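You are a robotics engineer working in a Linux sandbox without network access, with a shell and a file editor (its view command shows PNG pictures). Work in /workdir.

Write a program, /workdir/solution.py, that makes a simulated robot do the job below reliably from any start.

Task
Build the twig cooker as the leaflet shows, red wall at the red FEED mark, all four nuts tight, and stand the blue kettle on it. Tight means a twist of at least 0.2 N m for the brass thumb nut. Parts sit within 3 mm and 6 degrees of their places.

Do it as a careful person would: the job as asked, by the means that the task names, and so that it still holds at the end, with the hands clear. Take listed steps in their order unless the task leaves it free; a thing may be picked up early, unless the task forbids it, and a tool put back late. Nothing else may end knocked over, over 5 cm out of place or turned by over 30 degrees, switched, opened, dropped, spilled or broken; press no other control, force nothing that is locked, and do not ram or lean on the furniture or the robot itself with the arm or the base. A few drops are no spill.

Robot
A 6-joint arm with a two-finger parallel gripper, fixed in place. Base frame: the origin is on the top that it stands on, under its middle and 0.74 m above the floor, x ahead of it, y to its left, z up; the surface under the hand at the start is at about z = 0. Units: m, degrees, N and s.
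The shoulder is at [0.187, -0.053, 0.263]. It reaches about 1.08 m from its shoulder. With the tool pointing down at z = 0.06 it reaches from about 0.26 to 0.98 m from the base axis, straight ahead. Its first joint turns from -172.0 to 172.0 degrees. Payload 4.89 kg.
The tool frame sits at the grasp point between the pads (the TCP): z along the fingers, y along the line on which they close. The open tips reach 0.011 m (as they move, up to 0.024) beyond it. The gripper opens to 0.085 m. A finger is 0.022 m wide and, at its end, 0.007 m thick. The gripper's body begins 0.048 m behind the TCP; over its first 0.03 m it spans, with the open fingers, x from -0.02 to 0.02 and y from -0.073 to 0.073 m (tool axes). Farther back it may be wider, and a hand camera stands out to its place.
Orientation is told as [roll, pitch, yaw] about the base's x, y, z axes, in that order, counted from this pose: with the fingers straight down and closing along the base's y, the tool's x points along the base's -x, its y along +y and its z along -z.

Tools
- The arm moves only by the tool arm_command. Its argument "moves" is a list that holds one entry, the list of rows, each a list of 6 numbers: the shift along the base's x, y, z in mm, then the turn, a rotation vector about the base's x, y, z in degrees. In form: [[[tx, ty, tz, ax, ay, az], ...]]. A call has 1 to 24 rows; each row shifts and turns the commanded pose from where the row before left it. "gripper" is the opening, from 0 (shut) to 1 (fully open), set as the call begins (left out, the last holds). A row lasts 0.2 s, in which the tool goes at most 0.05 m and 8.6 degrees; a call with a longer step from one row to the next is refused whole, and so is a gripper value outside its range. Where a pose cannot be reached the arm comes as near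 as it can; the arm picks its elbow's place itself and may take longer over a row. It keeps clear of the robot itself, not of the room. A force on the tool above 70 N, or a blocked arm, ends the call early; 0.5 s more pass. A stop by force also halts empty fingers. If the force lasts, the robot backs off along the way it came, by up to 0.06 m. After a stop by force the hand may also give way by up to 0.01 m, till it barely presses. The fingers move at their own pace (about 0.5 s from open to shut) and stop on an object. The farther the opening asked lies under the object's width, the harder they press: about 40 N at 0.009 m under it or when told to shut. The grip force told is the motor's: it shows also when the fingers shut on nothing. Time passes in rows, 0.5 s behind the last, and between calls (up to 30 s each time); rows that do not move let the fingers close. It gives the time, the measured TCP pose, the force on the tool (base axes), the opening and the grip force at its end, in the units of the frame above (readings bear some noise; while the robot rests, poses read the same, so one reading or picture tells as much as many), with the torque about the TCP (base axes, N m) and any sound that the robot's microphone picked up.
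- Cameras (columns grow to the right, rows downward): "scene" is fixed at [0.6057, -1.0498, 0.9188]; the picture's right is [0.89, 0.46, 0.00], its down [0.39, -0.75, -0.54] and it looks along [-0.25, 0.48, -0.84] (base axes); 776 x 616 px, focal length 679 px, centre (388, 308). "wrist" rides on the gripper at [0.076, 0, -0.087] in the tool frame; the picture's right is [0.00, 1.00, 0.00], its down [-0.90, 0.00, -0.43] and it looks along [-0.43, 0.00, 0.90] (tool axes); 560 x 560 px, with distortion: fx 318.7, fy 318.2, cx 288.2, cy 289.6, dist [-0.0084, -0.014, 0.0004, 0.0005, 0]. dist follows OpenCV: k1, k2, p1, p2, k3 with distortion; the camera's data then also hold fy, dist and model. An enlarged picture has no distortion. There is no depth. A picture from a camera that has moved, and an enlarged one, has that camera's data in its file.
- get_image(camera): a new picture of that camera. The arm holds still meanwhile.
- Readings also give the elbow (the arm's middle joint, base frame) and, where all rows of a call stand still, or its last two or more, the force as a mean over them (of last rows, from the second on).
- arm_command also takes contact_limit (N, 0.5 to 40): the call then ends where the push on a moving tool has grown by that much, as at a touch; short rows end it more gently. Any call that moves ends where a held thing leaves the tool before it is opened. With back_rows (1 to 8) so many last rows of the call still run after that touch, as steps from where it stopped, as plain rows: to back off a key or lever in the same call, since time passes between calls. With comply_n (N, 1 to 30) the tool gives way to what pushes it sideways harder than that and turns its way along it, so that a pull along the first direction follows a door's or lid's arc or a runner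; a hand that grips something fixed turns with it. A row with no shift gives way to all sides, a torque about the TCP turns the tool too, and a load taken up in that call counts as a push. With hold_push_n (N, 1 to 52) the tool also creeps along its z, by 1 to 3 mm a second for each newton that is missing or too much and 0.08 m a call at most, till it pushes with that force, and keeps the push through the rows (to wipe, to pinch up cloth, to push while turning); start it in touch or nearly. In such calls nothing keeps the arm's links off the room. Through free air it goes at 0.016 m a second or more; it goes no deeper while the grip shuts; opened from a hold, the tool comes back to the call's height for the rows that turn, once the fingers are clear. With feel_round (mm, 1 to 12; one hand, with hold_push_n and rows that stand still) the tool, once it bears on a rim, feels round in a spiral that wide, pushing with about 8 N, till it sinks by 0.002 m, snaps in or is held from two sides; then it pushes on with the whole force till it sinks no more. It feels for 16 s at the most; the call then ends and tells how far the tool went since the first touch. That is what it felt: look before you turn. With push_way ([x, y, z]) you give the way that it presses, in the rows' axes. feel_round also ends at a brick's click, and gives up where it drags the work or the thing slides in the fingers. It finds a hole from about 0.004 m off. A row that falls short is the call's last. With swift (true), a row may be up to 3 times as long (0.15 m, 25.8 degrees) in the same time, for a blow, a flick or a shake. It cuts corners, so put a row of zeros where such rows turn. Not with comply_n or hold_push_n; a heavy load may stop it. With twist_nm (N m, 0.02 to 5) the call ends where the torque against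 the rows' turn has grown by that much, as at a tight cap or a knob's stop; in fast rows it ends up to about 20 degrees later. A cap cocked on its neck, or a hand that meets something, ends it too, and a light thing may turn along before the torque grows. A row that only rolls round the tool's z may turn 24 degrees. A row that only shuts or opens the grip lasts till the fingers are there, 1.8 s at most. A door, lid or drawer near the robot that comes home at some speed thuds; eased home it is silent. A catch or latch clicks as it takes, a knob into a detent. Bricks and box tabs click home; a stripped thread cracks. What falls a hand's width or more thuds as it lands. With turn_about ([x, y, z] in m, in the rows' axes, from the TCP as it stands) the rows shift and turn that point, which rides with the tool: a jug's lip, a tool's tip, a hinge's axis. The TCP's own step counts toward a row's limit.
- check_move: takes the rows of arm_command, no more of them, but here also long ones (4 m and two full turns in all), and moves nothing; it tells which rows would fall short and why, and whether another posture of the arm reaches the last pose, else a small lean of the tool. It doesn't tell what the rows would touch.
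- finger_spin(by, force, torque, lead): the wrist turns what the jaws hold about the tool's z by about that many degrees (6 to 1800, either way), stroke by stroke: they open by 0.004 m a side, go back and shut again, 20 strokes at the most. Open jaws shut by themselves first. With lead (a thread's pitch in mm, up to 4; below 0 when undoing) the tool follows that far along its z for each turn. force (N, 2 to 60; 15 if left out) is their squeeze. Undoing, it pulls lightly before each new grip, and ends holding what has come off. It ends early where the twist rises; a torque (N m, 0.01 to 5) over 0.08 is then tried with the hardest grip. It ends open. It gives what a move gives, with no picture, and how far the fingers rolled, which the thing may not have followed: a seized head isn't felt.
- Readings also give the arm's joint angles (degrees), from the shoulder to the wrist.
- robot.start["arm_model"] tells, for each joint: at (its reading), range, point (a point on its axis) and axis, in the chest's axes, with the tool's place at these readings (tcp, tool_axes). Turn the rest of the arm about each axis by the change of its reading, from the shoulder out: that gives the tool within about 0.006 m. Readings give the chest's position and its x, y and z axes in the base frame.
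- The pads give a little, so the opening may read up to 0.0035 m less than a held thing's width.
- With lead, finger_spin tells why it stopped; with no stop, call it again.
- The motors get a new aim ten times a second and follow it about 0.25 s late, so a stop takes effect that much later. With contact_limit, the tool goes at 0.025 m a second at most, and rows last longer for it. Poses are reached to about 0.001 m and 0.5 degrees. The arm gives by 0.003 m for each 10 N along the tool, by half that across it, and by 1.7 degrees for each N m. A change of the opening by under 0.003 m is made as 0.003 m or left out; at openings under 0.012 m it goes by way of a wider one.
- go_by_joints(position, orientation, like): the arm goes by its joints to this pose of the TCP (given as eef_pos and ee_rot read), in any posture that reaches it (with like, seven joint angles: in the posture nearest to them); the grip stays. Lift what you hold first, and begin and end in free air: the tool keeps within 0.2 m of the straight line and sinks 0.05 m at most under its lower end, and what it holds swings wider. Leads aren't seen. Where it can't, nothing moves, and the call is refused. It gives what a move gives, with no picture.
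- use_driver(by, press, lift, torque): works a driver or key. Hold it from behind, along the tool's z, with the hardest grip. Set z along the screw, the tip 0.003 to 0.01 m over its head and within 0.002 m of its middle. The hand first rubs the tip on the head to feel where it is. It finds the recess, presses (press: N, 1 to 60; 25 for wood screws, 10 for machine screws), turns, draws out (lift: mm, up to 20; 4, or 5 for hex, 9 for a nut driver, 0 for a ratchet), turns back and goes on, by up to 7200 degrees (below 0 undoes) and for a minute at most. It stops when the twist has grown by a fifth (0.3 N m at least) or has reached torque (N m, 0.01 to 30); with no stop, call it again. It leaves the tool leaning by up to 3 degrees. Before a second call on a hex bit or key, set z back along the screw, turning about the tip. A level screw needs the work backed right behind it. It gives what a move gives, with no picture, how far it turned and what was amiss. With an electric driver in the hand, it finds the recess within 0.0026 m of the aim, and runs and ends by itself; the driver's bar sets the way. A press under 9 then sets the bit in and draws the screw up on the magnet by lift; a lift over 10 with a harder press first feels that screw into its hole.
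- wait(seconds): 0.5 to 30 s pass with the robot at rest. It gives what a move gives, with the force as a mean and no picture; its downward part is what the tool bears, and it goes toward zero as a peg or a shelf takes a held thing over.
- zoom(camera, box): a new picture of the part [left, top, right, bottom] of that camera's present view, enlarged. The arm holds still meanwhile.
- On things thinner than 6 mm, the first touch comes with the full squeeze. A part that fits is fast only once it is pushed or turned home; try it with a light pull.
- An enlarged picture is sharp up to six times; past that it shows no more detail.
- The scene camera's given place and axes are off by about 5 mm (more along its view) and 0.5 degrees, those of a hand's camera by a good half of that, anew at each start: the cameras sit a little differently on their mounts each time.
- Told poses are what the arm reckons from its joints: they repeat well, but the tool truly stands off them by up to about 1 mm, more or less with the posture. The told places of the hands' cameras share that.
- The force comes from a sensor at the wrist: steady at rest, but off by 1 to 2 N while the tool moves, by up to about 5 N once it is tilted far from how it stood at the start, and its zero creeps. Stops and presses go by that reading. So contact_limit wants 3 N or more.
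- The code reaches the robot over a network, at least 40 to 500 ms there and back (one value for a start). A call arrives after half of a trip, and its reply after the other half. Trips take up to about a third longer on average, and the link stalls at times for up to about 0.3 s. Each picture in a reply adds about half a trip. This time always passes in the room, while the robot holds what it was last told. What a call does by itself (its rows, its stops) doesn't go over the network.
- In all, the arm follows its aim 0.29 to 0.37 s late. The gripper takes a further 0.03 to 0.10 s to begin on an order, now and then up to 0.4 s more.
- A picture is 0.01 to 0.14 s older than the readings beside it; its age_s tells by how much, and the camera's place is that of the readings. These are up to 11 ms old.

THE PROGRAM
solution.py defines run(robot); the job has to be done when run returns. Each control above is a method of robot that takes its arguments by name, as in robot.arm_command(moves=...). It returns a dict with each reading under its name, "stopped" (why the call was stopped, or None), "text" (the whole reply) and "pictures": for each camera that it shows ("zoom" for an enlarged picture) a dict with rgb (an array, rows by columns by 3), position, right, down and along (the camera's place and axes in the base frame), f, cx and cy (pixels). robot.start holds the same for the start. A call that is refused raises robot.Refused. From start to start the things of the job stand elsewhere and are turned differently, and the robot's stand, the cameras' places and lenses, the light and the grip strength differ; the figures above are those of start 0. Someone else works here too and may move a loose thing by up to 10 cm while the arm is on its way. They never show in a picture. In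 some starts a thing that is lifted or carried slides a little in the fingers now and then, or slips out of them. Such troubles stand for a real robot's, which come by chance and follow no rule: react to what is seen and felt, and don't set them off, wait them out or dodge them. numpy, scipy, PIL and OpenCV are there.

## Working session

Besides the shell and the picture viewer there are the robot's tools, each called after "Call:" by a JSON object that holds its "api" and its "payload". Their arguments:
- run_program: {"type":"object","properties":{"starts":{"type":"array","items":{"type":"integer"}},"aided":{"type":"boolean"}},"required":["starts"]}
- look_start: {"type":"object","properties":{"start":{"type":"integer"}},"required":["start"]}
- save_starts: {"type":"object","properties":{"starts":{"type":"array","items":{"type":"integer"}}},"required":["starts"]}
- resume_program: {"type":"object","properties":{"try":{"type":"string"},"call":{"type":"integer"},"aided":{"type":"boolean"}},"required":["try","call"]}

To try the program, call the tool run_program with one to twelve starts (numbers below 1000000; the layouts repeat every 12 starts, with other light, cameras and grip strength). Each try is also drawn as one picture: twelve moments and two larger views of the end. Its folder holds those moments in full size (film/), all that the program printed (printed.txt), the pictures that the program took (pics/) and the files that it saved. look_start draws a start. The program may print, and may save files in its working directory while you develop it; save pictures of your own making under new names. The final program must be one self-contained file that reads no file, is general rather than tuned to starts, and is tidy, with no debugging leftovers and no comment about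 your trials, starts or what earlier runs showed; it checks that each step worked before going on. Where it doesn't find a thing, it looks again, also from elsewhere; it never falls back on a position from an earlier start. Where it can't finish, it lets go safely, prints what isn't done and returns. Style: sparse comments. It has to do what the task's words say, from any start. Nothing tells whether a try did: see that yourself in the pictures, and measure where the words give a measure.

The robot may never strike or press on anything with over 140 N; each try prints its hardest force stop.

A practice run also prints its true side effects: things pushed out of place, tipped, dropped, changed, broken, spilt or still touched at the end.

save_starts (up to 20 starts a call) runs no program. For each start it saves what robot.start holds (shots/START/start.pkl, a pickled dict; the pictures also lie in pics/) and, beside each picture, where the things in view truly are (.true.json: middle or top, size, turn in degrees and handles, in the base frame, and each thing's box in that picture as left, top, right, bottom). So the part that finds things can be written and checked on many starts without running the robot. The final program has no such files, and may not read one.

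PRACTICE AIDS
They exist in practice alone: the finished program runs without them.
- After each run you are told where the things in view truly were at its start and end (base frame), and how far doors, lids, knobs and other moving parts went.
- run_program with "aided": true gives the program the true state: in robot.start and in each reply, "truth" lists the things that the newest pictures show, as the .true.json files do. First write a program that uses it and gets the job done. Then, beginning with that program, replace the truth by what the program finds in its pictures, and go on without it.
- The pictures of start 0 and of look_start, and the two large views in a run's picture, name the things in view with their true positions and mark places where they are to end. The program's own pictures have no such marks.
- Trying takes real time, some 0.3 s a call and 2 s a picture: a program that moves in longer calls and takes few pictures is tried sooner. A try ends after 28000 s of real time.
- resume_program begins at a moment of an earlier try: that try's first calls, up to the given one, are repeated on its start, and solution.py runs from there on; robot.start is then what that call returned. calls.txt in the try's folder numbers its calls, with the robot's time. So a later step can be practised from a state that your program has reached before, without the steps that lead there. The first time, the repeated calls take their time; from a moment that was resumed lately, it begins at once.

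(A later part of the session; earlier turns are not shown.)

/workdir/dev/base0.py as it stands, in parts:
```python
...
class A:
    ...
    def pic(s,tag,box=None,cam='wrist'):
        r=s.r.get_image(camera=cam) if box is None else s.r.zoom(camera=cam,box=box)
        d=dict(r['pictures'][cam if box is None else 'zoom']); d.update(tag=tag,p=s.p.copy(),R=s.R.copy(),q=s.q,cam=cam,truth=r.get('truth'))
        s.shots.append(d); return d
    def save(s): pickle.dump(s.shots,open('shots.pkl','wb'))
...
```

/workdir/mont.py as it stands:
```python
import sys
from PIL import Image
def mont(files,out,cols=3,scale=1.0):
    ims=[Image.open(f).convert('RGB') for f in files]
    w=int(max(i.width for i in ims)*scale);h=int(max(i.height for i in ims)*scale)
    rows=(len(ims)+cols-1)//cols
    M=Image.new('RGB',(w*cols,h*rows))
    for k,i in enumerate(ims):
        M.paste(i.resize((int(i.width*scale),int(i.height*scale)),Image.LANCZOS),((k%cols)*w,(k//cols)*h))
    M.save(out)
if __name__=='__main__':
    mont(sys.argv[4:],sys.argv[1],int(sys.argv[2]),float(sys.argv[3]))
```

Call:
{"api": "run_program", "payload": {"starts": [0]}}

```text
start 0: the program ran to its end; ended at 188 s after 152 calls; force stops 0; side effects: none; picture: runs/005_start0/film.png
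truly, at the start (base frame, m): cooker hearth middle [0.278, -0.517, 0.065], turned 85.0 degrees; grooved post middle [0.353, -0.955, 0.062], turned 62.0 degrees; grooved post middle [0.377, -0.911, 0.062], turned 62.0 degrees; grooved post middle [0.292, -0.922, 0.062], turned 62.0 degrees; grooved post middle [0.315, -0.878, 0.062], turned 62.0 degrees; feed wall middle [0.393, -0.727, 0.06], turned 86.0 degrees; vented wall middle [0.343, -0.723, 0.06], turned 86.0 degrees; vented wall middle [0.293, -0.719, 0.06], turned 86.0 degrees; vented wall middle [0.243, -0.715, 0.06], turned 86.0 degrees; ash pan middle [0.446, -0.292, 0.012], turned 84.0 degrees; fire grate middle [0.448, -0.118, 0.014], turned 95.0 degrees; top plate middle [0.239, -0.276, 0.01], turned 87.0 degrees; pot bar middle [0.493, -0.735, 0.022], turned 86.0 degrees; pot bar middle [0.444, -0.731, 0.022], turned 86.0 degrees; blue billy kettle middle [0.198, -0.107, 0.06], turned 167.0 degrees; brass thumb nut middle [0.503, -0.608, 0.009], turned 83.0 degrees
truly, at the end (base frame, m): cooker hearth middle [0.278, -0.517, 0.065], turned 85.0 degrees; grooved post middle [0.353, -0.955, 0.062], turned 62.0 degrees; grooved post middle [0.377, -0.911, 0.062], turned 62.0 degrees; grooved post middle [0.292, -0.922, 0.062], turned 62.0 degrees; grooved post middle [0.315, -0.878, 0.062], turned 62.0 degrees; feed wall middle [0.393, -0.727, 0.06], turned 86.0 degrees; vented wall middle [0.343, -0.723, 0.06], turned 86.0 degrees; vented wall middle [0.293, -0.719, 0.06], turned 86.0 degrees; vented wall middle [0.243, -0.715, 0.06], turned 86.0 degrees; ash pan middle [0.446, -0.292, 0.012], turned 84.0 degrees; fire grate middle [0.448, -0.118, 0.014], turned 95.0 degrees; top plate middle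 [0.239, -0.276, 0.01], turned 87.0 degrees; pot bar middle [0.493, -0.735, 0.022], turned 86.0 degrees; pot bar middle [0.444, -0.731, 0.022], turned 86.0 degrees; blue billy kettle middle [0.198, -0.107, 0.06], turned 167.0 degrees; brass thumb nut middle [0.503, -0.608, 0.009], turned 83.0 degrees
64.5 []
go [ 0.6045 -0.7425  0.1506] err [-47.67   4.04  47.65] [  9.79 -11.81  42.81] F [0.1, -0.7, -0.8] q [-60.3, 76.6, 0.0, 2.5, 76.5, 106.3, 79.5] t 165.5 []
go [ 0.5568 -0.7385  0.2   ] err [-0.2  0.6 -0.3] [-0.   0.   0.1] F [0.2, -0.6, -0.4] q [-60.3, 77.2, 0.0, 1.2, 75.6, 106.3, 79.5] t 166.6 []
go [ 0.4633 -0.722   0.2225] err [0.5  0.08 0.03] [-0.04 -0.31 -0.  ] F [-0.2, -0.2, 0.0] q [-70.2, 50.8, 0.0, 49.2, 100.1, 89.7, 44.8] t 168.2 []
go [ 0.37   -0.7061  0.2452] err [0.   0.15 0.56] [0.1  0.2  0.04] F [0.1, 0.7, -0.7] q [-77.0, 47.5, 0.0, 49.5, 86.7, 87.8, 12.8] t 169.8 []
go [ 0.37   -0.7061  0.2452] err [-0.1   0.05 -0.14] [ 0.1   0.29 -0.05] F [0.2, -0.2, -0.7] q [-77.0, 47.6, 0.0, 49.5, 86.7, 87.9, 12.9] t 170.7 []
go [ 0.3699 -0.706   0.2451] err [0.  0.  0.1] [0. 0. 0.] F [0.1, 0.1, -1.0] q [-77.0, 47.6, 0.0, 49.5, 86.7, 87.9, 12.9] t 171.8 []
go [ 0.4504 -0.7211  0.2255] err [-0.54  0.43 -0.47] [-0.15 -0.14 -0.15] F [-0.5, -0.2, -0.4] q [-71.0, 49.3, 0.0, 51.5, 101.0, 89.9, 66.0] t 173.8 []
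go [ 0.531  -0.7363  0.2057] err [-22.68   4.66   4.86] [ 2.61 -8.09 13.04] F [-0.2, -0.5, -0.7] q [-62.1, 74.7, 0.0, 4.0, 69.4, 109.4, 109.8] t 175.8 []
go [ 0.531  -0.7363  0.2057] err [-22.38   5.66   4.76] [ 2.45 -7.6  12.58] F [-0.1, -0.7, -0.5] q [-61.9, 75.8, 0.0, 1.8, 68.1, 109.8, 110.6] t 176.7 []
go [ 0.5086 -0.7306  0.2105] err [-0.1  0.  -0.1] [0. 0. 0.] F [0.0, -0.6, -0.9] q [-61.9, 75.8, 0.0, 1.8, 68.1, 109.8, 110.6] t 177.8 []
go [ 0.4218 -0.7895  0.2221] err [-0.15  0.23  0.17] [-0.14 -0.01  0.15] F [0.1, 0.2, -0.8] q [-74.3, 59.4, 0.0, 32.9, 92.3, 90.0, 56.8] t 179.8 []
go [ 0.335  -0.8485  0.2339] err [-0.2  -0.54  0.45] [ 0.4   0.1  -0.01] F [0.3, 0.2, -0.6] q [-80.5, 61.7, 0.0, 27.7, 93.4, 90.7, 9.5] t 181.8 []
go [ 0.335  -0.8485  0.2339] err [ 0.6  -0.14 -0.95] [-0.   -0.1   0.01] F [0.4, -0.4, -0.1] q [-80.5, 61.0, 0.0, 29.3, 94.9, 90.6, 9.5] t 182.7 []
go [ 0.3356 -0.8486  0.2329] err [0.  0.  0.1] [-0.1  -0.1   0.01] F [0.2, -0.7, 0.0] q [-80.5, 61.0, 0.0, 29.3, 94.9, 90.6, 9.5] t 183.8 []
go [ 0.3353 -0.82    0.2165] err [-0.3   0.08  0.7 ] [-0.   0.3 -0. ] F [-0.5, 0.1, -0.8] q [-80.3, 58.8, 0.0, 34.7, 93.4, 90.3, 9.7] t 184.8 []
go [ 0.335  -0.7914  0.2   ] err [ 0.4   0.26 -0.2 ] [-0.   -0.09  0.04] F [0.5, -0.5, -0.7] q [-78.7, 44.2, 0.0, 74.5, 142.7, 94.6, 10.3] t 186.4 []
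go [ 0.335  -0.7914  0.2   ] err [-0.6  -0.24 -0.47] [ 0.1 -0.  -0. ] F [0.3, -0.3, -0.4] q [-78.7, 44.3, 0.0, 74.4, 142.6, 94.6, 10.3] t 187.3 []
```

```bash
cd /workdir; R=$(ls -d runs/* | tail -1); head -45 $R/printed.txt | cut -c1-170; grep -n STOP $R/printed.txt; ls $R/pics/*.png
```

```text
go [-0.0358 -0.5777  0.42  ] err [-0.1 -0.2  0.4] [-0.1  0.   0. ] F [0.1, -0.3, 0.0] q [-112.6, 10.6, 0.0, 82.1, 92.8, 90.0, -112.7] t 1.1 []
go [ 0.3  -0.55  0.35] err [-0.2  0.5 -0.2] [0.  0.  0.1] F [-0.3, -0.2, -1.1] q [-79.3, 13.8, 0.0, 88.5, 102.4, 90.0, -79.4] t 3.9 []
go [ 0.28 -0.52  0.2 ] err [ 0.2 -0.2  0.3] [0. 0. 0.] F [0.2, 0.0, -0.2] q [-80.8, 17.5, 0.0, 107.6, 125.2, 90.0, -80.9] t 5.4 []
[0, 0, 0, 0, 0, 0] 1 [0.2801, -0.5202, 0.2005] [0.0, 0.0, 0.0] [-80.8, 17.5, 0.0, 107.6, 125.2, 90.0, -80.9]
[0, 0, 0, 0, 0, 0] 1 [0.2801, -0.5202, 0.2005] [0.0, 0.0, 0.0] [-80.8, 17.5, 0.0, 107.6, 125.2, 90.0, -80.9]
[0, 0, 0, 0, 0, 0] 1 [0.2801, -0.5202, 0.2005] [0.0, 0.0, 0.0] [-80.8, 17.5, 0.0, 107.6, 125.2, 90.0, -80.9]
[0.2, 0, 0, 0, 0, 0] 1 [0.2801, -0.5202, 0.2005] [0.0, 0.0, 0.0] [-80.8, 17.5, 0.0, 107.6, 125.2, 90.0, -80.9]
[0.2, 0, 0, 0, 0, 0] 1 [0.2801, -0.5202, 0.2005] [0.0, 0.0, 0.0] [-80.8, 17.5, 0.0, 107.6, 125.2, 90.0, -80.9]
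[0.2, 0, 0, 0, 0, 0] 1 [0.2811, -0.5203, 0.2004] [0.0, 0.0, 0.0] [-80.7, 17.6, 0.0, 107.5, 125.1, 90.0, -80.7]
[0.2, 0, 0, 0, 0, 0] 1 [0.281, -0.5203, 0.2005] [0.0, 0.0, 0.0] [-80.7, 17.6, 0.0, 107.5, 125.1, 90.0, -80.7]
[0.2, 0, 0, 0, 0, 0] 1 [0.281, -0.5203, 0.2005] [0.0, 0.0, 0.0] [-80.7, 17.6, 0.0, 107.5, 125.1, 90.0, -80.7]
[-0.2, 0, 0, 0, 0, 0] 1 [0.281, -0.5203, 0.2005] [0.0, 0.0, 0.0] [-80.7, 17.6, 0.0, 107.5, 125.1, 90.0, -80.7]
[-0.2, 0, 0, 0, 0, 0] 1 [0.281, -0.5203, 0.2005] [0.0, 0.0, 0.0] [-80.7, 17.6, 0.0, 107.5, 125.1, 90.0, -80.7]
[-0.2, 0, 0, 0, 0, 0] 1 [0.281, -0.5203, 0.2005] [0.0, 0.0, 0.0] [-80.7, 17.6, 0.0, 107.5, 125.1, 90.0, -80.7]
[-0.2, 0, 0, 0, 0, 0] 1 [0.281, -0.5203, 0.2005] [0.0, 0.0, 0.0] [-80.7, 17.6, 0.0, 107.5, 125.1, 90.0, -80.7]
[-0.2, 0, 0, 0, 0, 0] 1 [0.2802, -0.5209, 0.2004] [0.0, 0.0, 0.0] [-80.8, 17.6, 0.0, 107.5, 125.1, 90.0, -80.8]
[0, 0.3, 0, 0, 0, 0] 1 [0.2806, -0.5198, 0.2008] [-0.1, 0.0, 0.0] [-80.7, 17.5, 0.0, 107.7, 125.2, 90.0, -80.8]
[0, 0.3, 0, 0, 0, 0] 1 [0.2805, -0.5199, 0.2007] [0.0, 0.0, 0.0] [-80.8, 17.5, 0.0, 107.6, 125.2, 90.0, -80.8]
[0, 0.3, 0, 0, 0, 0] 1 [0.2805, -0.5199, 0.2007] [0.0, 0.0, 0.0] [-80.8, 17.5, 0.0, 107.6, 125.2, 90.0, -80.8]
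[0, 0.3, 0, 0, 0, 0] 1 [0.2799, -0.5191, 0.2006] [0.0, 0.0, 0.0] [-80.8, 17.4, 0.0, 107.8, 125.3, 90.0, -80.8]
[0, -0.3, 0, 0, 0, 0] 1 [0.2799, -0.5191, 0.2006] [0.0, 0.0, 0.0] [-80.8, 17.4, 0.0, 107.8, 125.2, 90.0, -80.8]
[0, -0.3, 0, 0, 0, 0] 1 [0.2802, -0.5197, 0.2004] [0.0, 0.0, 0.0] [-80.8, 17.5, 0.0, 107.7, 125.2, 90.0, -80.8]
[0, -0.3, 0, 0, 0, 0] 1 [0.2802, -0.5197, 0.2005] [0.0, 0.0, 0.0] [-80.8, 17.5, 0.0, 107.7, 125.2, 90.0, -80.8]
[0, -0.3, 0, 0, 0, 0] 1 [0.2802, -0.5197, 0.2005] [0.0, 0.0, 0.0] [-80.8, 17.5, 0.0, 107.7, 125.2, 90.0, -80.8]
[0, 0, 0, 0.15, 0, 0] 1 [0.2802, -0.5197, 0.2005] [0.0, 0.0, 0.0] [-80.8, 17.5, 0.0, 107.7, 125.2, 90.0, -80.8]
[0, 0, 0, 0.15, 0, 0] 1 [0.2802, -0.5196, 0.2004] [0.4, 0.2, 0.0] [-80.7, 17.7, 0.0, 107.3, 124.5, 90.2, -80.7]
[0, 0, 0, 0.15, 0, 0] 1 [0.2802, -0.5197, 0.2004] [0.4, 0.2, 0.0] [-80.7, 17.7, 0.0, 107.3, 124.5, 90.1, -80.7]
[0, 0, 0, 0.15, 0, 0] 1 [0.2802, -0.5197, 0.2004] [0.4, 0.2, 0.0] [-80.7, 17.7, 0.0, 107.3, 124.5, 90.1, -80.7]
[0, 0, 0, 0, 0, 0.15] 1 [0.2802, -0.5197, 0.2004] [0.4, 0.2, 0.0] [-80.7, 17.7, 0.0, 107.3, 124.5, 90.1, -80.7]
[0, 0, 0, 0, 0, 0.15] 1 [0.2802, -0.5197, 0.2004] [0.4, 0.2, 0.0] [-80.7, 17.7, 0.0, 107.3, 124.5, 90.1, -80.7]
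[0, 0, 0, 0, 0, 0.15] 1 [0.2802, -0.5197, 0.2004] [0.6, -0.2, 0.5] [-80.9, 17.7, 0.0, 107.2, 124.4, 89.8, -81.4]
[0, 0, 0, 0, 0, 0.15] 1 [0.2802, -0.5197, 0.2003] [0.6, -0.1, 0.4] [-80.9, 17.7, 0.0, 107.3, 124.4, 89.8, -81.3]
go [ 0.28 -0.52  0.2 ] err [-0.1 -1.1  0.2] [-0.1  0.1 -0.1] F [0.2, -0.1, -0.4] q [-80.8, 17.6, 0.0, 107.5, 125.3, 90.1, -80.7] t 34.2 []
go [ 0.28 -0.52  0.2 ] err [0.6 0.3 0.2] [-0.1  0.1  0. ] F [0.3, 0.4, -0.7] q [-80.7, 17.5, 0.0, 107.7, 125.3, 90.1, -80.6] t 35.2 []
go [ 0.28 -0.52  0.2 ] err [-0.5  0.   0.1] [-0.1  0.1 -0.1] F [0.1, 0.0, -0.3] q [-80.8, 17.5, 0.0, 107.7, 125.3, 90.1, -80.8] t 36.2 []
go [ 0.28 -0.52  0.2 ] err [ 0.2  0.2 -0.8] [ 0.2 -0.4  0.5] F [0.5, 0.0, -0.3] q [-80.9, 17.6, 0.0, 107.7, 125.2, 89.6, -81.4] t 37.1 []
go [ 0.2903 -0.5184  0.2   ] err [-0.4   0.18  0.4 ] [ 0.02  0.2  -0.  ] F [-0.2, 0.1, -0.2] q [-79.7, 17.8, 0.0, 107.2, 125.0, 90.2, -74.7] t 38.1 []
go [ 0.2864 -0.5137  0.2   ] err [-0.28  0.1   0.7 ] [-0.1   0.01 -0.2 ] F [-0.2, -0.3, -0.7] q [-80.0, 17.1, 0.0, 108.3, 125.5, 90.1, -164.9] t 41.5 []
go [ 0.2856 -0.5223  0.2   ] err [ 0.78 -0.2  -0.  ] [-0.21 -0.08  0.1 ] F [0.1, 0.1, -0.6] q [-80.2, 18.1, 0.0, 107.0, 125.3, 90.0, 14.7] t 47.2 []
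go [ 0.2817 -0.5176  0.2   ] err [ 0.2  -0.08  0.9 ] [-0.21 -0.08 -0.1 ] F [-0.3, 0.0, -0.1] q [-80.6, 17.2, 0.0, 108.1, 125.6, 89.9, 104.5] t 50.7 []
go [ 0.2806 -0.5797  0.176 ] err [-0.61 -0.84 -0.63] [ 0.02  0.27 -0.07] F [-0.5, 0.2, 0.2] q [-83.5, 37.0, 0.0, 78.0, 90.4, 85.4, 10.6] t 54.2 []
go [ 0.2904 -0.4681  0.2012] err [ 0.43 -0.04 -0.04] [-0.02 -0.19 -0.03] F [0.6, -0.5, -0.3] q [-75.6, 9.5, 0.0, 127.3, 155.8, 96.4, 18.4] t 56.6 []
go [ 0.3477 -0.5234  0.176 ] err [ 0.34 -0.31 -0.13] [0.01 0.1  0.4 ] F [-0.2, 0.3, -1.0] q [-65.5, 30.9, 0.0, 91.6, 109.6, 111.7, -58.4] t 60.3 []
go [ 0.348  -0.5237  0.2   ] err [-0.5 -0.4  0.3] [0. 0. 0.] F [-0.4, -0.7, -1.4] q [-65.5, 29.1, 0.0, 90.3, 106.6, 111.7, -58.4] t 61.6 []
go [ 0.278  -0.4027  0.2002] err [ 1.08 -0.06  0.35] [-0.3  -0.21 -0.15] F [0.0, -0.4, -0.7] q [-78.5, 4.2, 0.0, 124.5, 129.0, 89.9, 10.2] t 64.5 []
runs/005_start0/pics/000_scene.png
runs/005_start0/pics/000_wrist.png
runs/005_start0/pics/044_wrist.png
runs/005_start0/pics/045_zoom.png
runs/005_start0/pics/048_wrist.png
runs/005_start0/pics/049_zoom.png
runs/005_start0/pics/052_wrist.png
runs/005_start0/pics/053_zoom.png
runs/005_start0/pics/055_wrist.png
runs/005_start0/pics/056_zoom.png
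runs/005_start0/pics/059_wrist.png
runs/005_start0/pics/060_zoom.png
runs/005_start0/pics/062_wrist.png
runs/005_start0/pics/063_zoom.png
runs/005_start0/pics/066_wrist.png
runs/005_start0/pics/067_zoom.png
runs/005_start0/pics/073_zoom.png
runs/005_start0/pics/079_zoom.png
runs/005_start0/pics/086_zoom.png
runs/005_start0/pics/092_zoom.png
runs/005_start0/pics/098_zoom.png
runs/005_start0/pics/104_zoom.png
runs/005_start0/pics/110_zoom.png
runs/005_start0/pics/116_zoom.png
runs/005_start0/pics/122_zoom.png
runs/005_start0/pics/128_zoom.png
runs/005_start0/pics/134_zoom.png
runs/005_start0/pics/140_zoom.png
runs/005_start0/pics/145_zoom.png
runs/005_start0/pics/151_zoom.png
runs/005_start0/pics/157_zoom.png
runs/005_start0/pics/162_zoom.png
runs/005_start0/pics/168_zoom.png
runs/005_start0/pics/173_zoom.png
runs/005_start0/pics/179_zoom.png
```

```bash
cd /workdir; P=runs/005_start0/pics; python mont.py v/a.png 3 1 $P/0{45,49,56,60,63,67}_zoom.png;  python mont.py v/b.png 3 1 $P/0{73,79,86,92,98}_zoom.png $P/104_zoom.png; python mont.py v/c.png 3 1 $P/1{10,16,22,28,34,40}_zoom.png; python mont.py v/d.png 3 1 $P/1{45,51,57,62,68,79}_zoom.png
```

```text
(no output)
```

View /workdir/v/a.png

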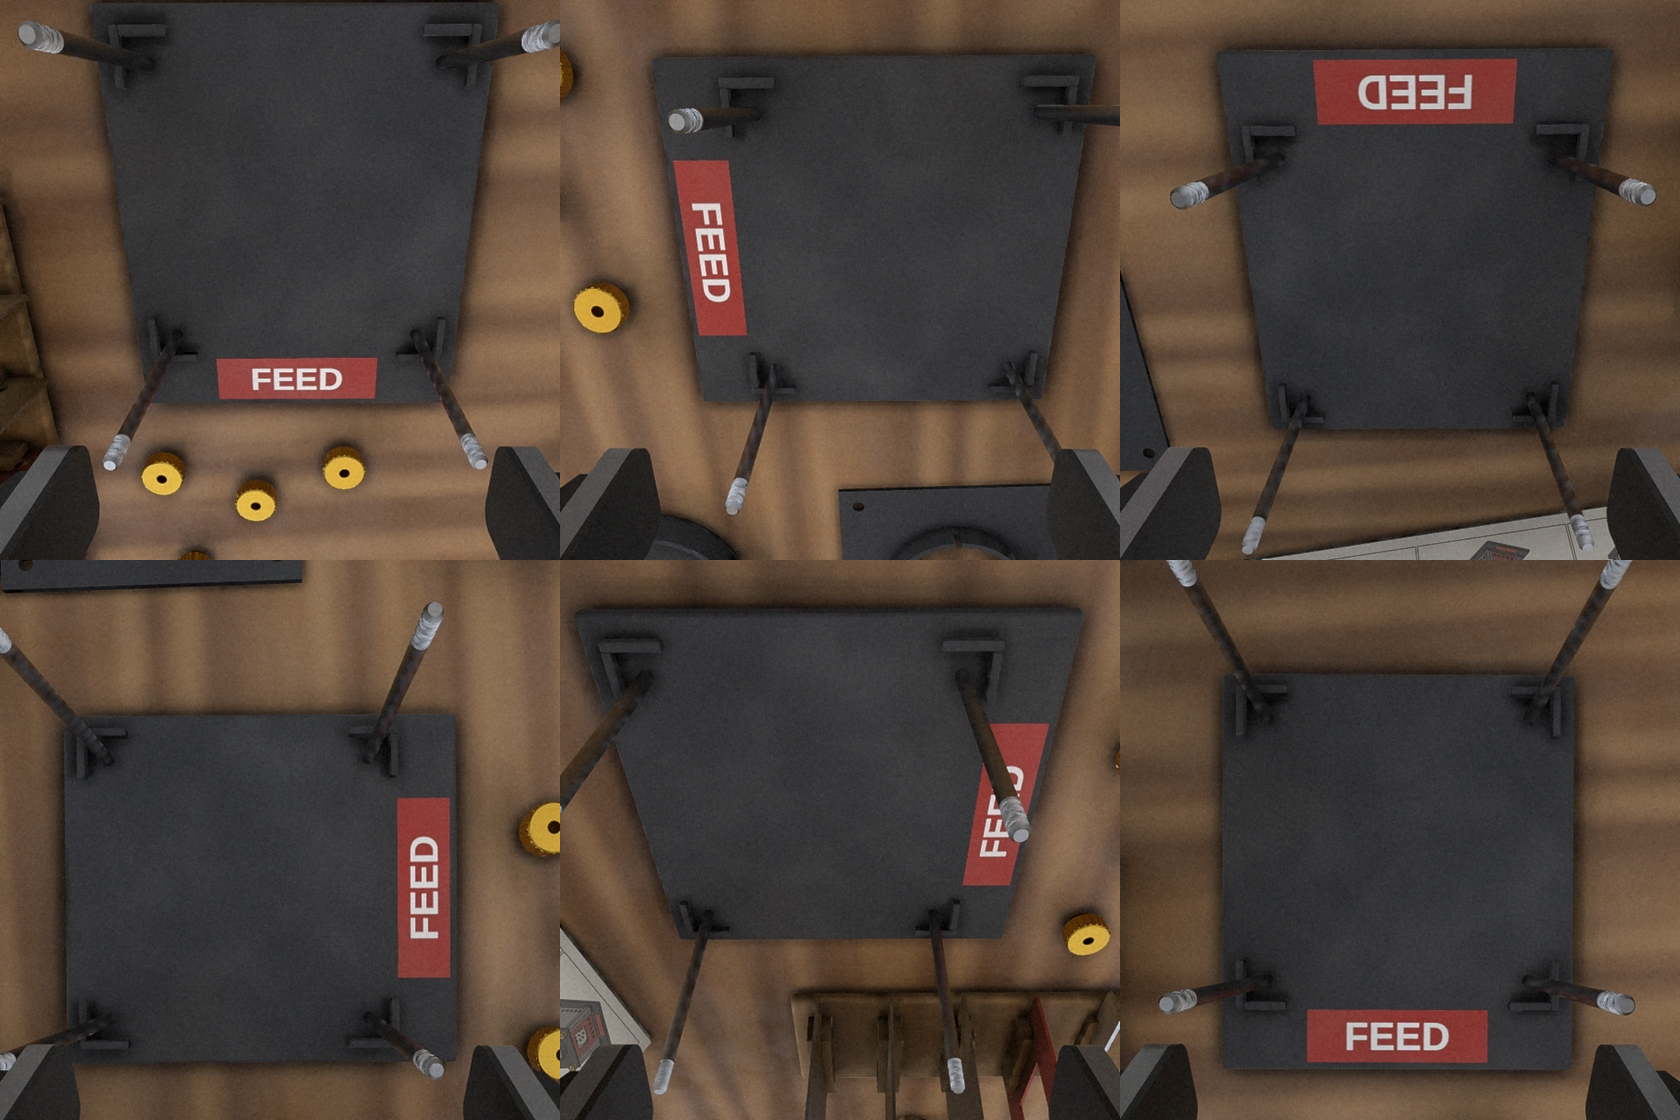

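View /workdir/v/b.png

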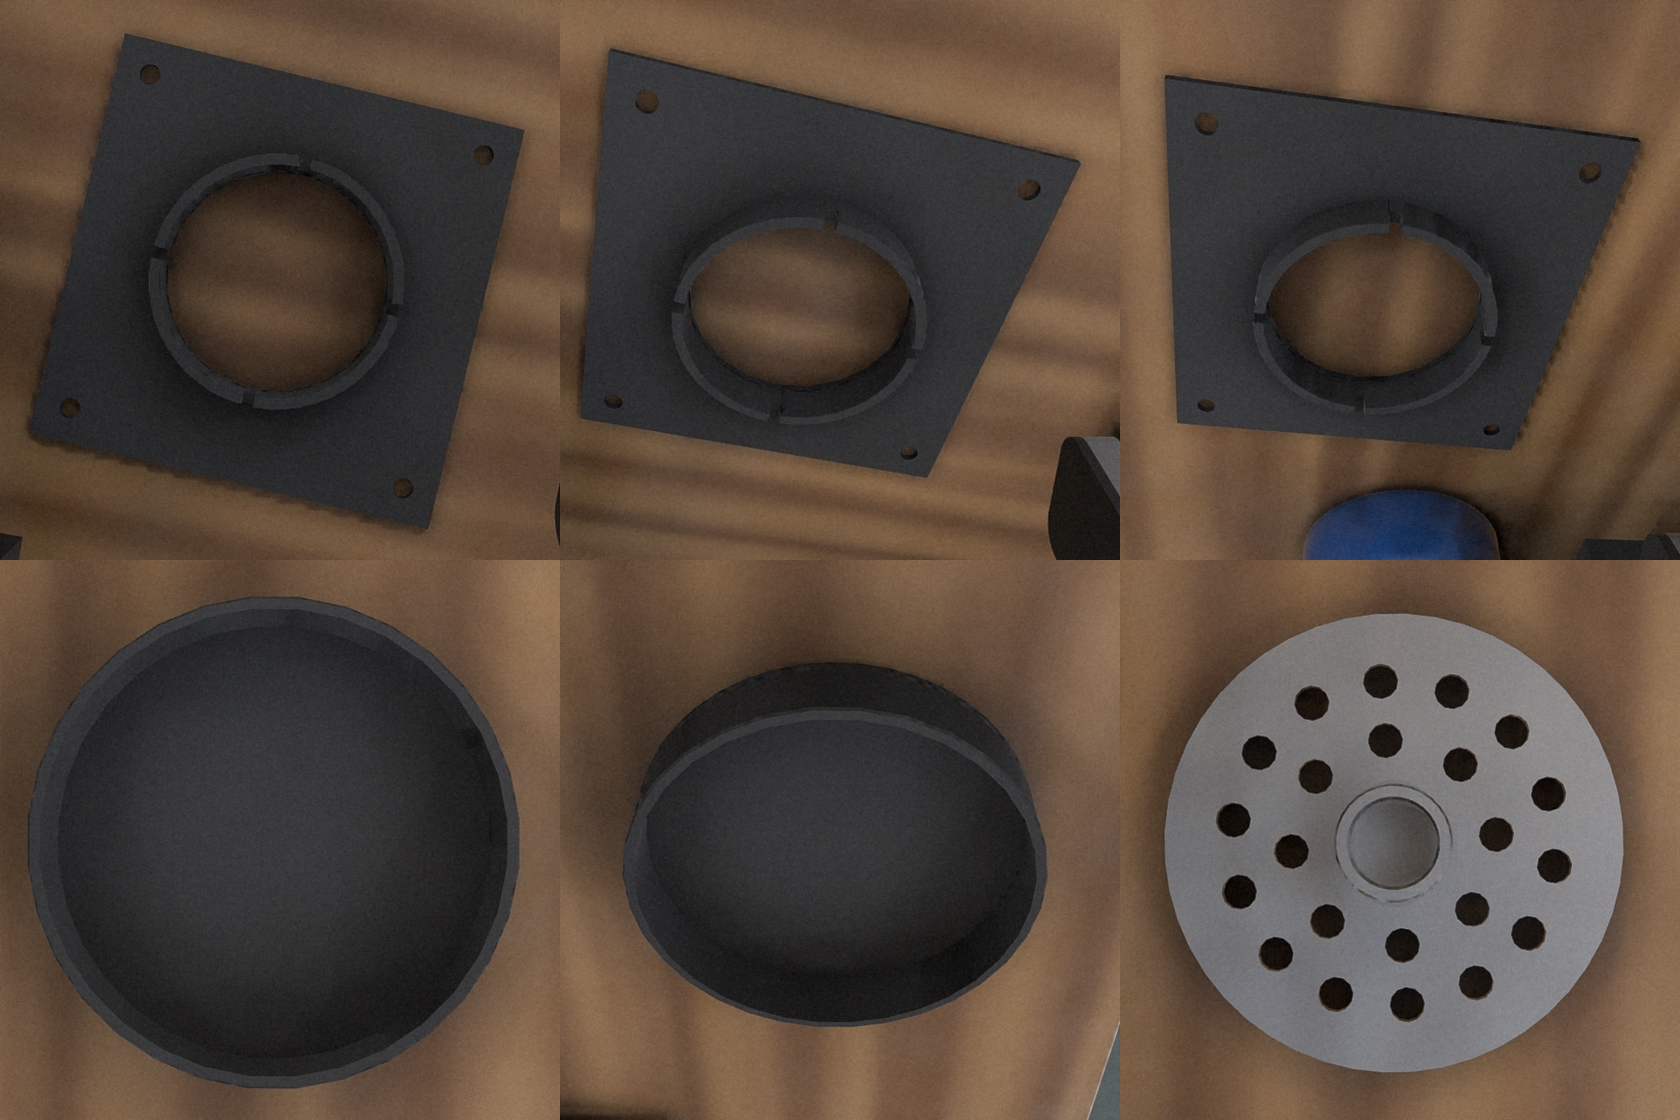

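View /workdir/v/c.png

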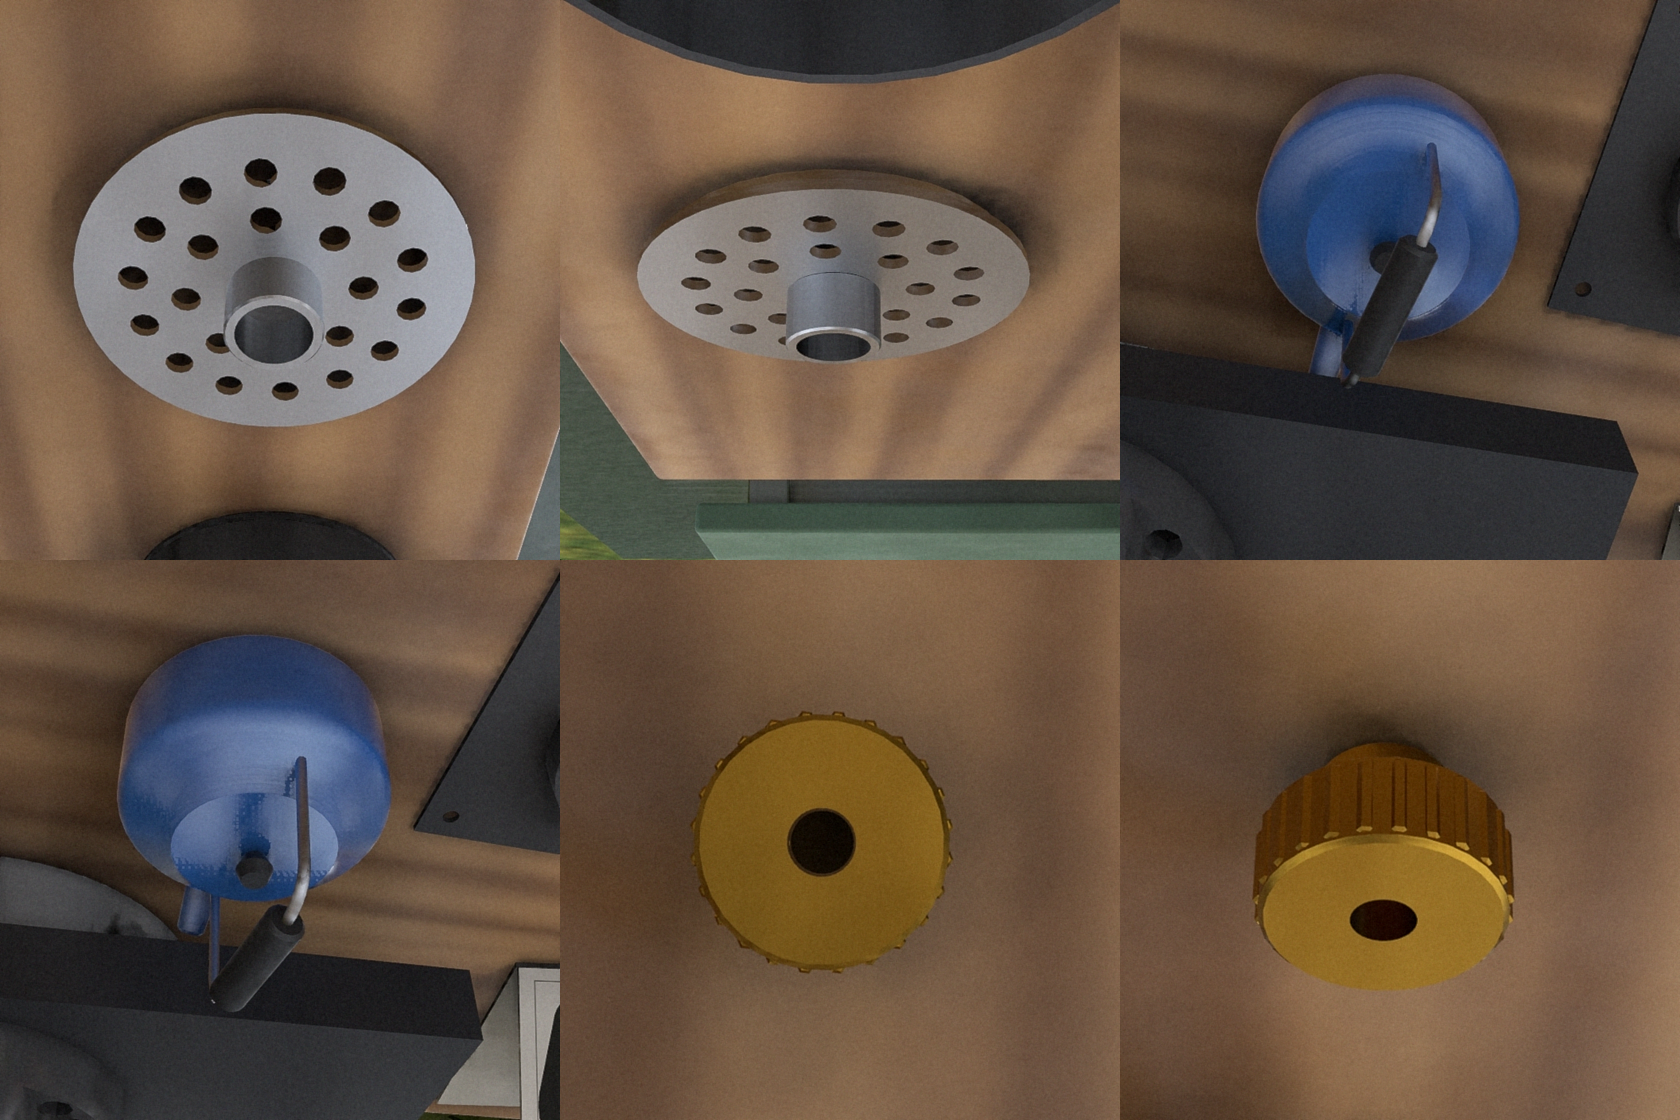

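View /workdir/v/d.png

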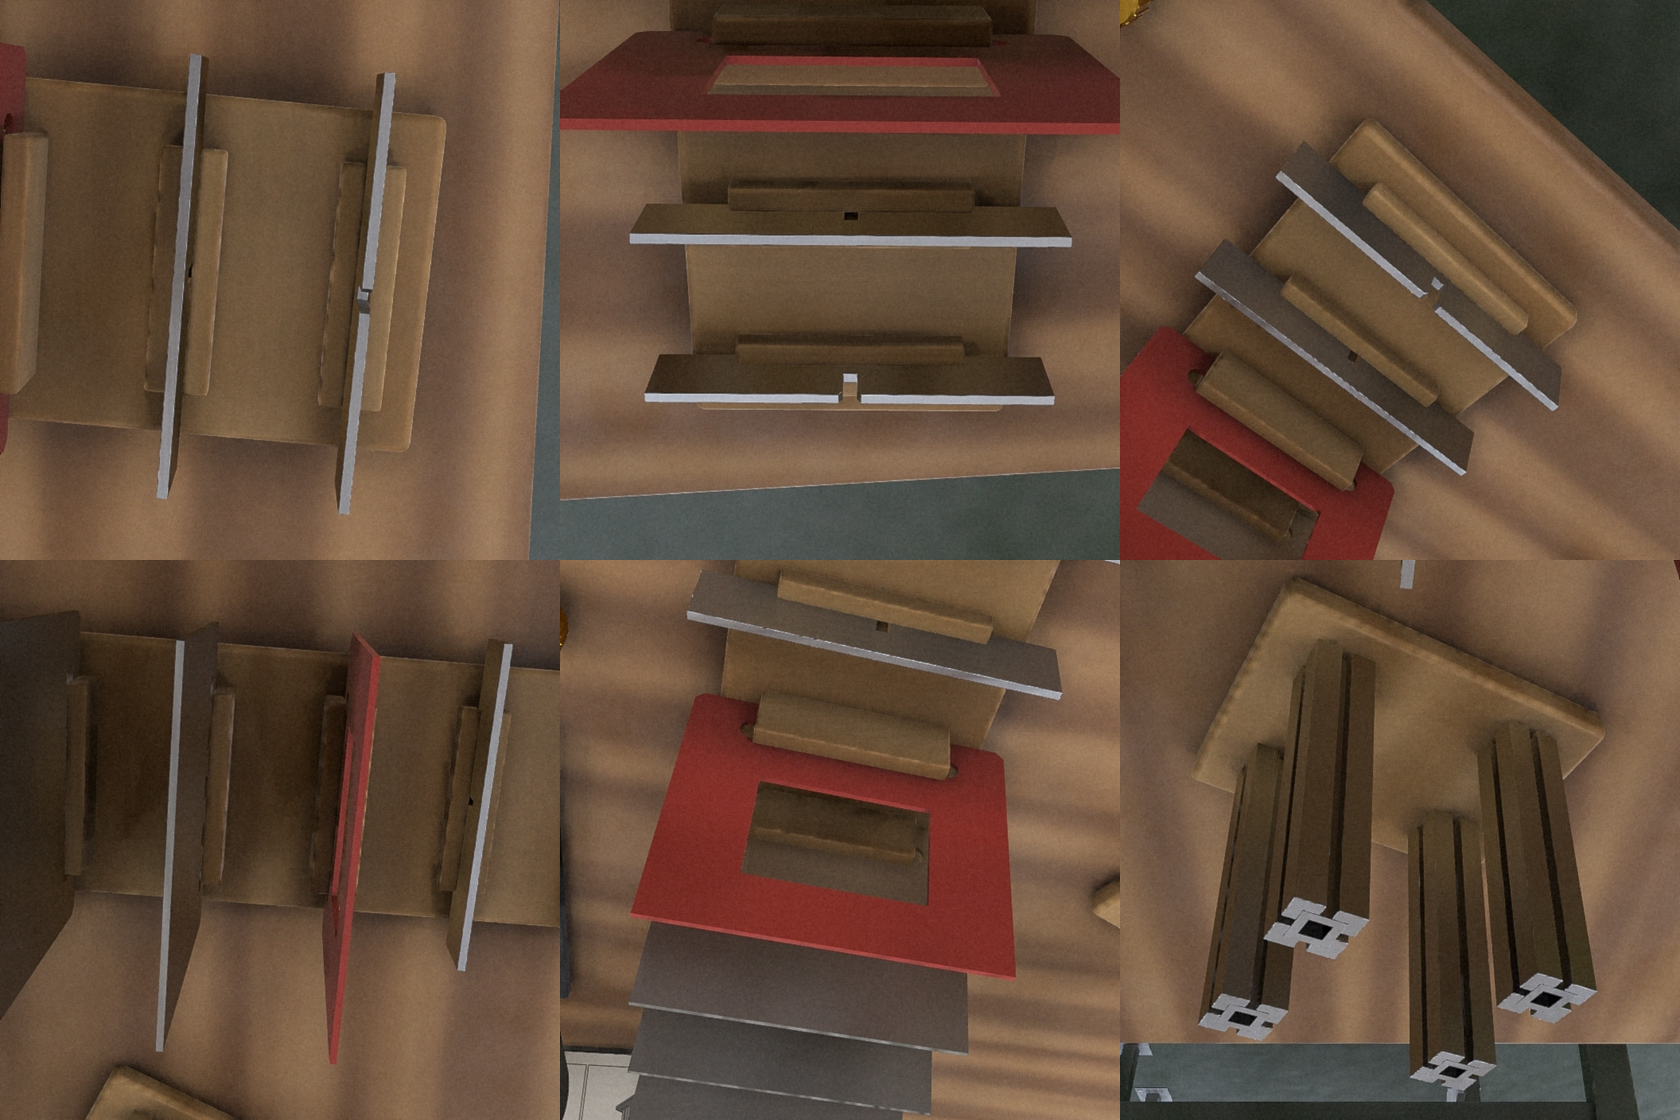

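```bash
cd /workdir; cat > dev/v0.py <<'E'
import numpy as np, cv2, pickle
from scipy.spatial.transform import Rotation as Rot
from scipy.optimize import least_squares
from scipy.ndimage import gaussian_filter1d
class View:
    def __init__(s,pic):
        img=pic['rgb']; s.f,s.cx,s.cy=pic['f'],pic['cx']-.5,pic['cy']-.5
        if pic.get('dist') is not None:
            K=np.array([[s.f,0,s.cx],[0,pic.get('fy',s.f),s.cy],[0,0,1]]); K2=K.copy(); K2[1,1]=s.f
            img=cv2.undistort(img,K,np.array(pic['dist'],float),None,K2)
        s.rgb=img; s.img=img.astype(np.float32); s.c0=np.array(pic['position'],float)
        u,_,vt=np.linalg.svd(np.array([pic['right'],pic['down'],pic['along']])); s.A0=u@vt
        s.fix(np.zeros(6)); s.pic=pic
    def fix(s,e):
        s.c=s.c0+s.A0.T@e[:3]; s.A=Rot.from_rotvec(e[3:]).as_matrix().T@s.A0
    def project(s,P):
        q=(P-s.c)@s.A.T
        return q[...,:2]/q[...,2:]*s.f+[s.cx,s.cy]
    def ray(s,uv):
        uv=np.array(uv,float); return np.concatenate([(uv-[s.cx,s.cy])/s.f,np.ones(uv.shape[:-1]+(1,))],-1)@s.A
    def hit(s,uv,z):
        d=s.ray(uv); return s.c+d*((z-s.c[2])/d[...,2:])
def tri(obs):
    A=np.zeros((3,3));b=np.zeros(3)
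    for v,uv in obs:
        d=v.ray(uv); d/=np.linalg.norm(d); M=np.eye(3)-np.outer(d,d); A+=M; b+=M@v.c
    P=np.linalg.solve(A,b)
    return P
def load(run):
    return [View(p) for p in pickle.load(open(f'runs/{run}/shots.pkl','rb'))]
def ortho(v,c,yaw,z,half,res):
    n=int(2*half/res); g=(np.arange(n)+.5)*res-half; X,Y=np.meshgrid(g,-g)
    a=np.radians(yaw); P=np.stack([c[0]+X*np.cos(a)-Y*np.sin(a),c[1]+X*np.sin(a)+Y*np.cos(a),X*0+z],-1)
    uv=v.project(P).astype(np.float32)
    return cv2.remap(v.rgb,uv[...,0],uv[...,1],cv2.INTER_CUBIC)
E
cat > dev/m1.py <<'E'
import sys; sys.path.insert(0,'dev')
from v0 import *
V=load('005_start0')
for i,v in enumerate(V): print(i,v.pic['tag'],round(v.f),end='; ')
Z=[V[i] for i in (1,3,7,9,11,13)]
np.set_printoptions(precision=4,suppress=True)
# label corners: (-x,-y),(+x,-y),(+x,+y),(-x,+y); tips: same order
L={0:[(219,399),(375,398),(378,358),(217,359)],
1:[(113,160),(139,335),(187,335),(168,160)],
2:[(397,59),(193,60),(198,124),(391,123)],
3:[(450,417),(449,238),(398,238),(398,417)],
4:[(449,325),(489,164),None,(403,325)],
5:[(187,502),(367,502),(367,450),(187,450)]}
T={0:[(110,465),(481,464),None,(28,33)],1:[(118,121),(171,510),None,None],2:[(527,197),(59,198),(129,550),(467,547)],3:[(436,511),(435,50),None,None],4:[None,(461,276),None,None],5:[(46,447),(507,447),None,None]}
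def res(x):
    r=[]
    for k,v in enumerate(Z):
        v.fix(x[:6])
        for S,off in ((L,6),(T,18)):
            for j,uv in enumerate(S[k]):
                if uv: r+=list(v.project(x[off+3*j:off+3*j+3])-uv)
    return np.r_[r,x[:3]/.003,x[3:6]/.005]
x0=np.r_[np.zeros(6),np.tile([.35,-.52,.01],4),np.tile([.28,-.52,.13],4)]
s=least_squares(res,x0,x_scale=1e-3); print(s.x[:6],np.std(s.fun))
P=s.x[6:].reshape(-1,3); print(P); c=P[4:].mean(0); d=P[5]-P[4]+P[6]-P[7]; a=np.arctan2(d[1],d[0]); print(c,np.degrees(a))
print((P-[c[0],c[1],0])@Rot.from_euler('z',a).as_matrix())
for v in V: v.fix(s.x[:6])
np.save('dev/fix0.npy',s.x[:6])
im=ortho(V[13],c,np.degrees(a),.01,.11,.0002); cv2.imwrite('v/a.png',im[...,::-1])
E
python dev/m1.py
```

```text
0 hearth 319; 1 hearthz 533; 2 hearth 319; 3 hearthz 533; 4 hearth 319; 5 hearthz 530; 6 hearth 319; 7 hearthz 533; 8 hearth 319; 9 hearthz 530; 10 hearth 319; 11 hearthz 547; 12 hearth 319; 13 hearthz 537; 14 plate 793; 15 plate 707; 16 plate 764; 17 pan 988; 18 pan 850; 19 grate 977; 20 grate 842; 21 grate 916; 22 kettle 885; 23 kettle 842; 24 nut 1894; 25 nut 1894; 26 bars 1028; 27 bars 982; 28 bars 792; 29 walls 889; 30 walls 866; 31 posts 921; 32 posts 912; [ 0.0012 -0.0005  0.0042 -0.0034  0.003  -0.0029] 0.6458947153215325
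[[  0.3703  -0.5714   0.0121]
 [  0.3777  -0.4807   0.012 ]
 [  0.3517  -0.4783   0.0118]
 [  0.3442  -0.5689   0.0121]
 [  0.3274  -0.5882   0.1291]
 [  0.3382  -0.4569   0.1296]
 [ 22.3131 -12.1244  22.8736]
 [  0.1957  -0.5771   0.1289]]
[ 5.7936 -3.4366  5.8153] -27.28928086961305
[[-6.1333  0.0598  0.0121]
 [-6.1684  0.1439  0.012 ]
 [-6.1926  0.1341  0.0118]
 [-6.1577  0.0501  0.0121]
 [-6.1638  0.0253  0.1291]
 [-6.2144  0.1469  0.1296]
 [18.6641 -0.1469 22.8736]
 [-6.2859 -0.0253  0.1289]]
```

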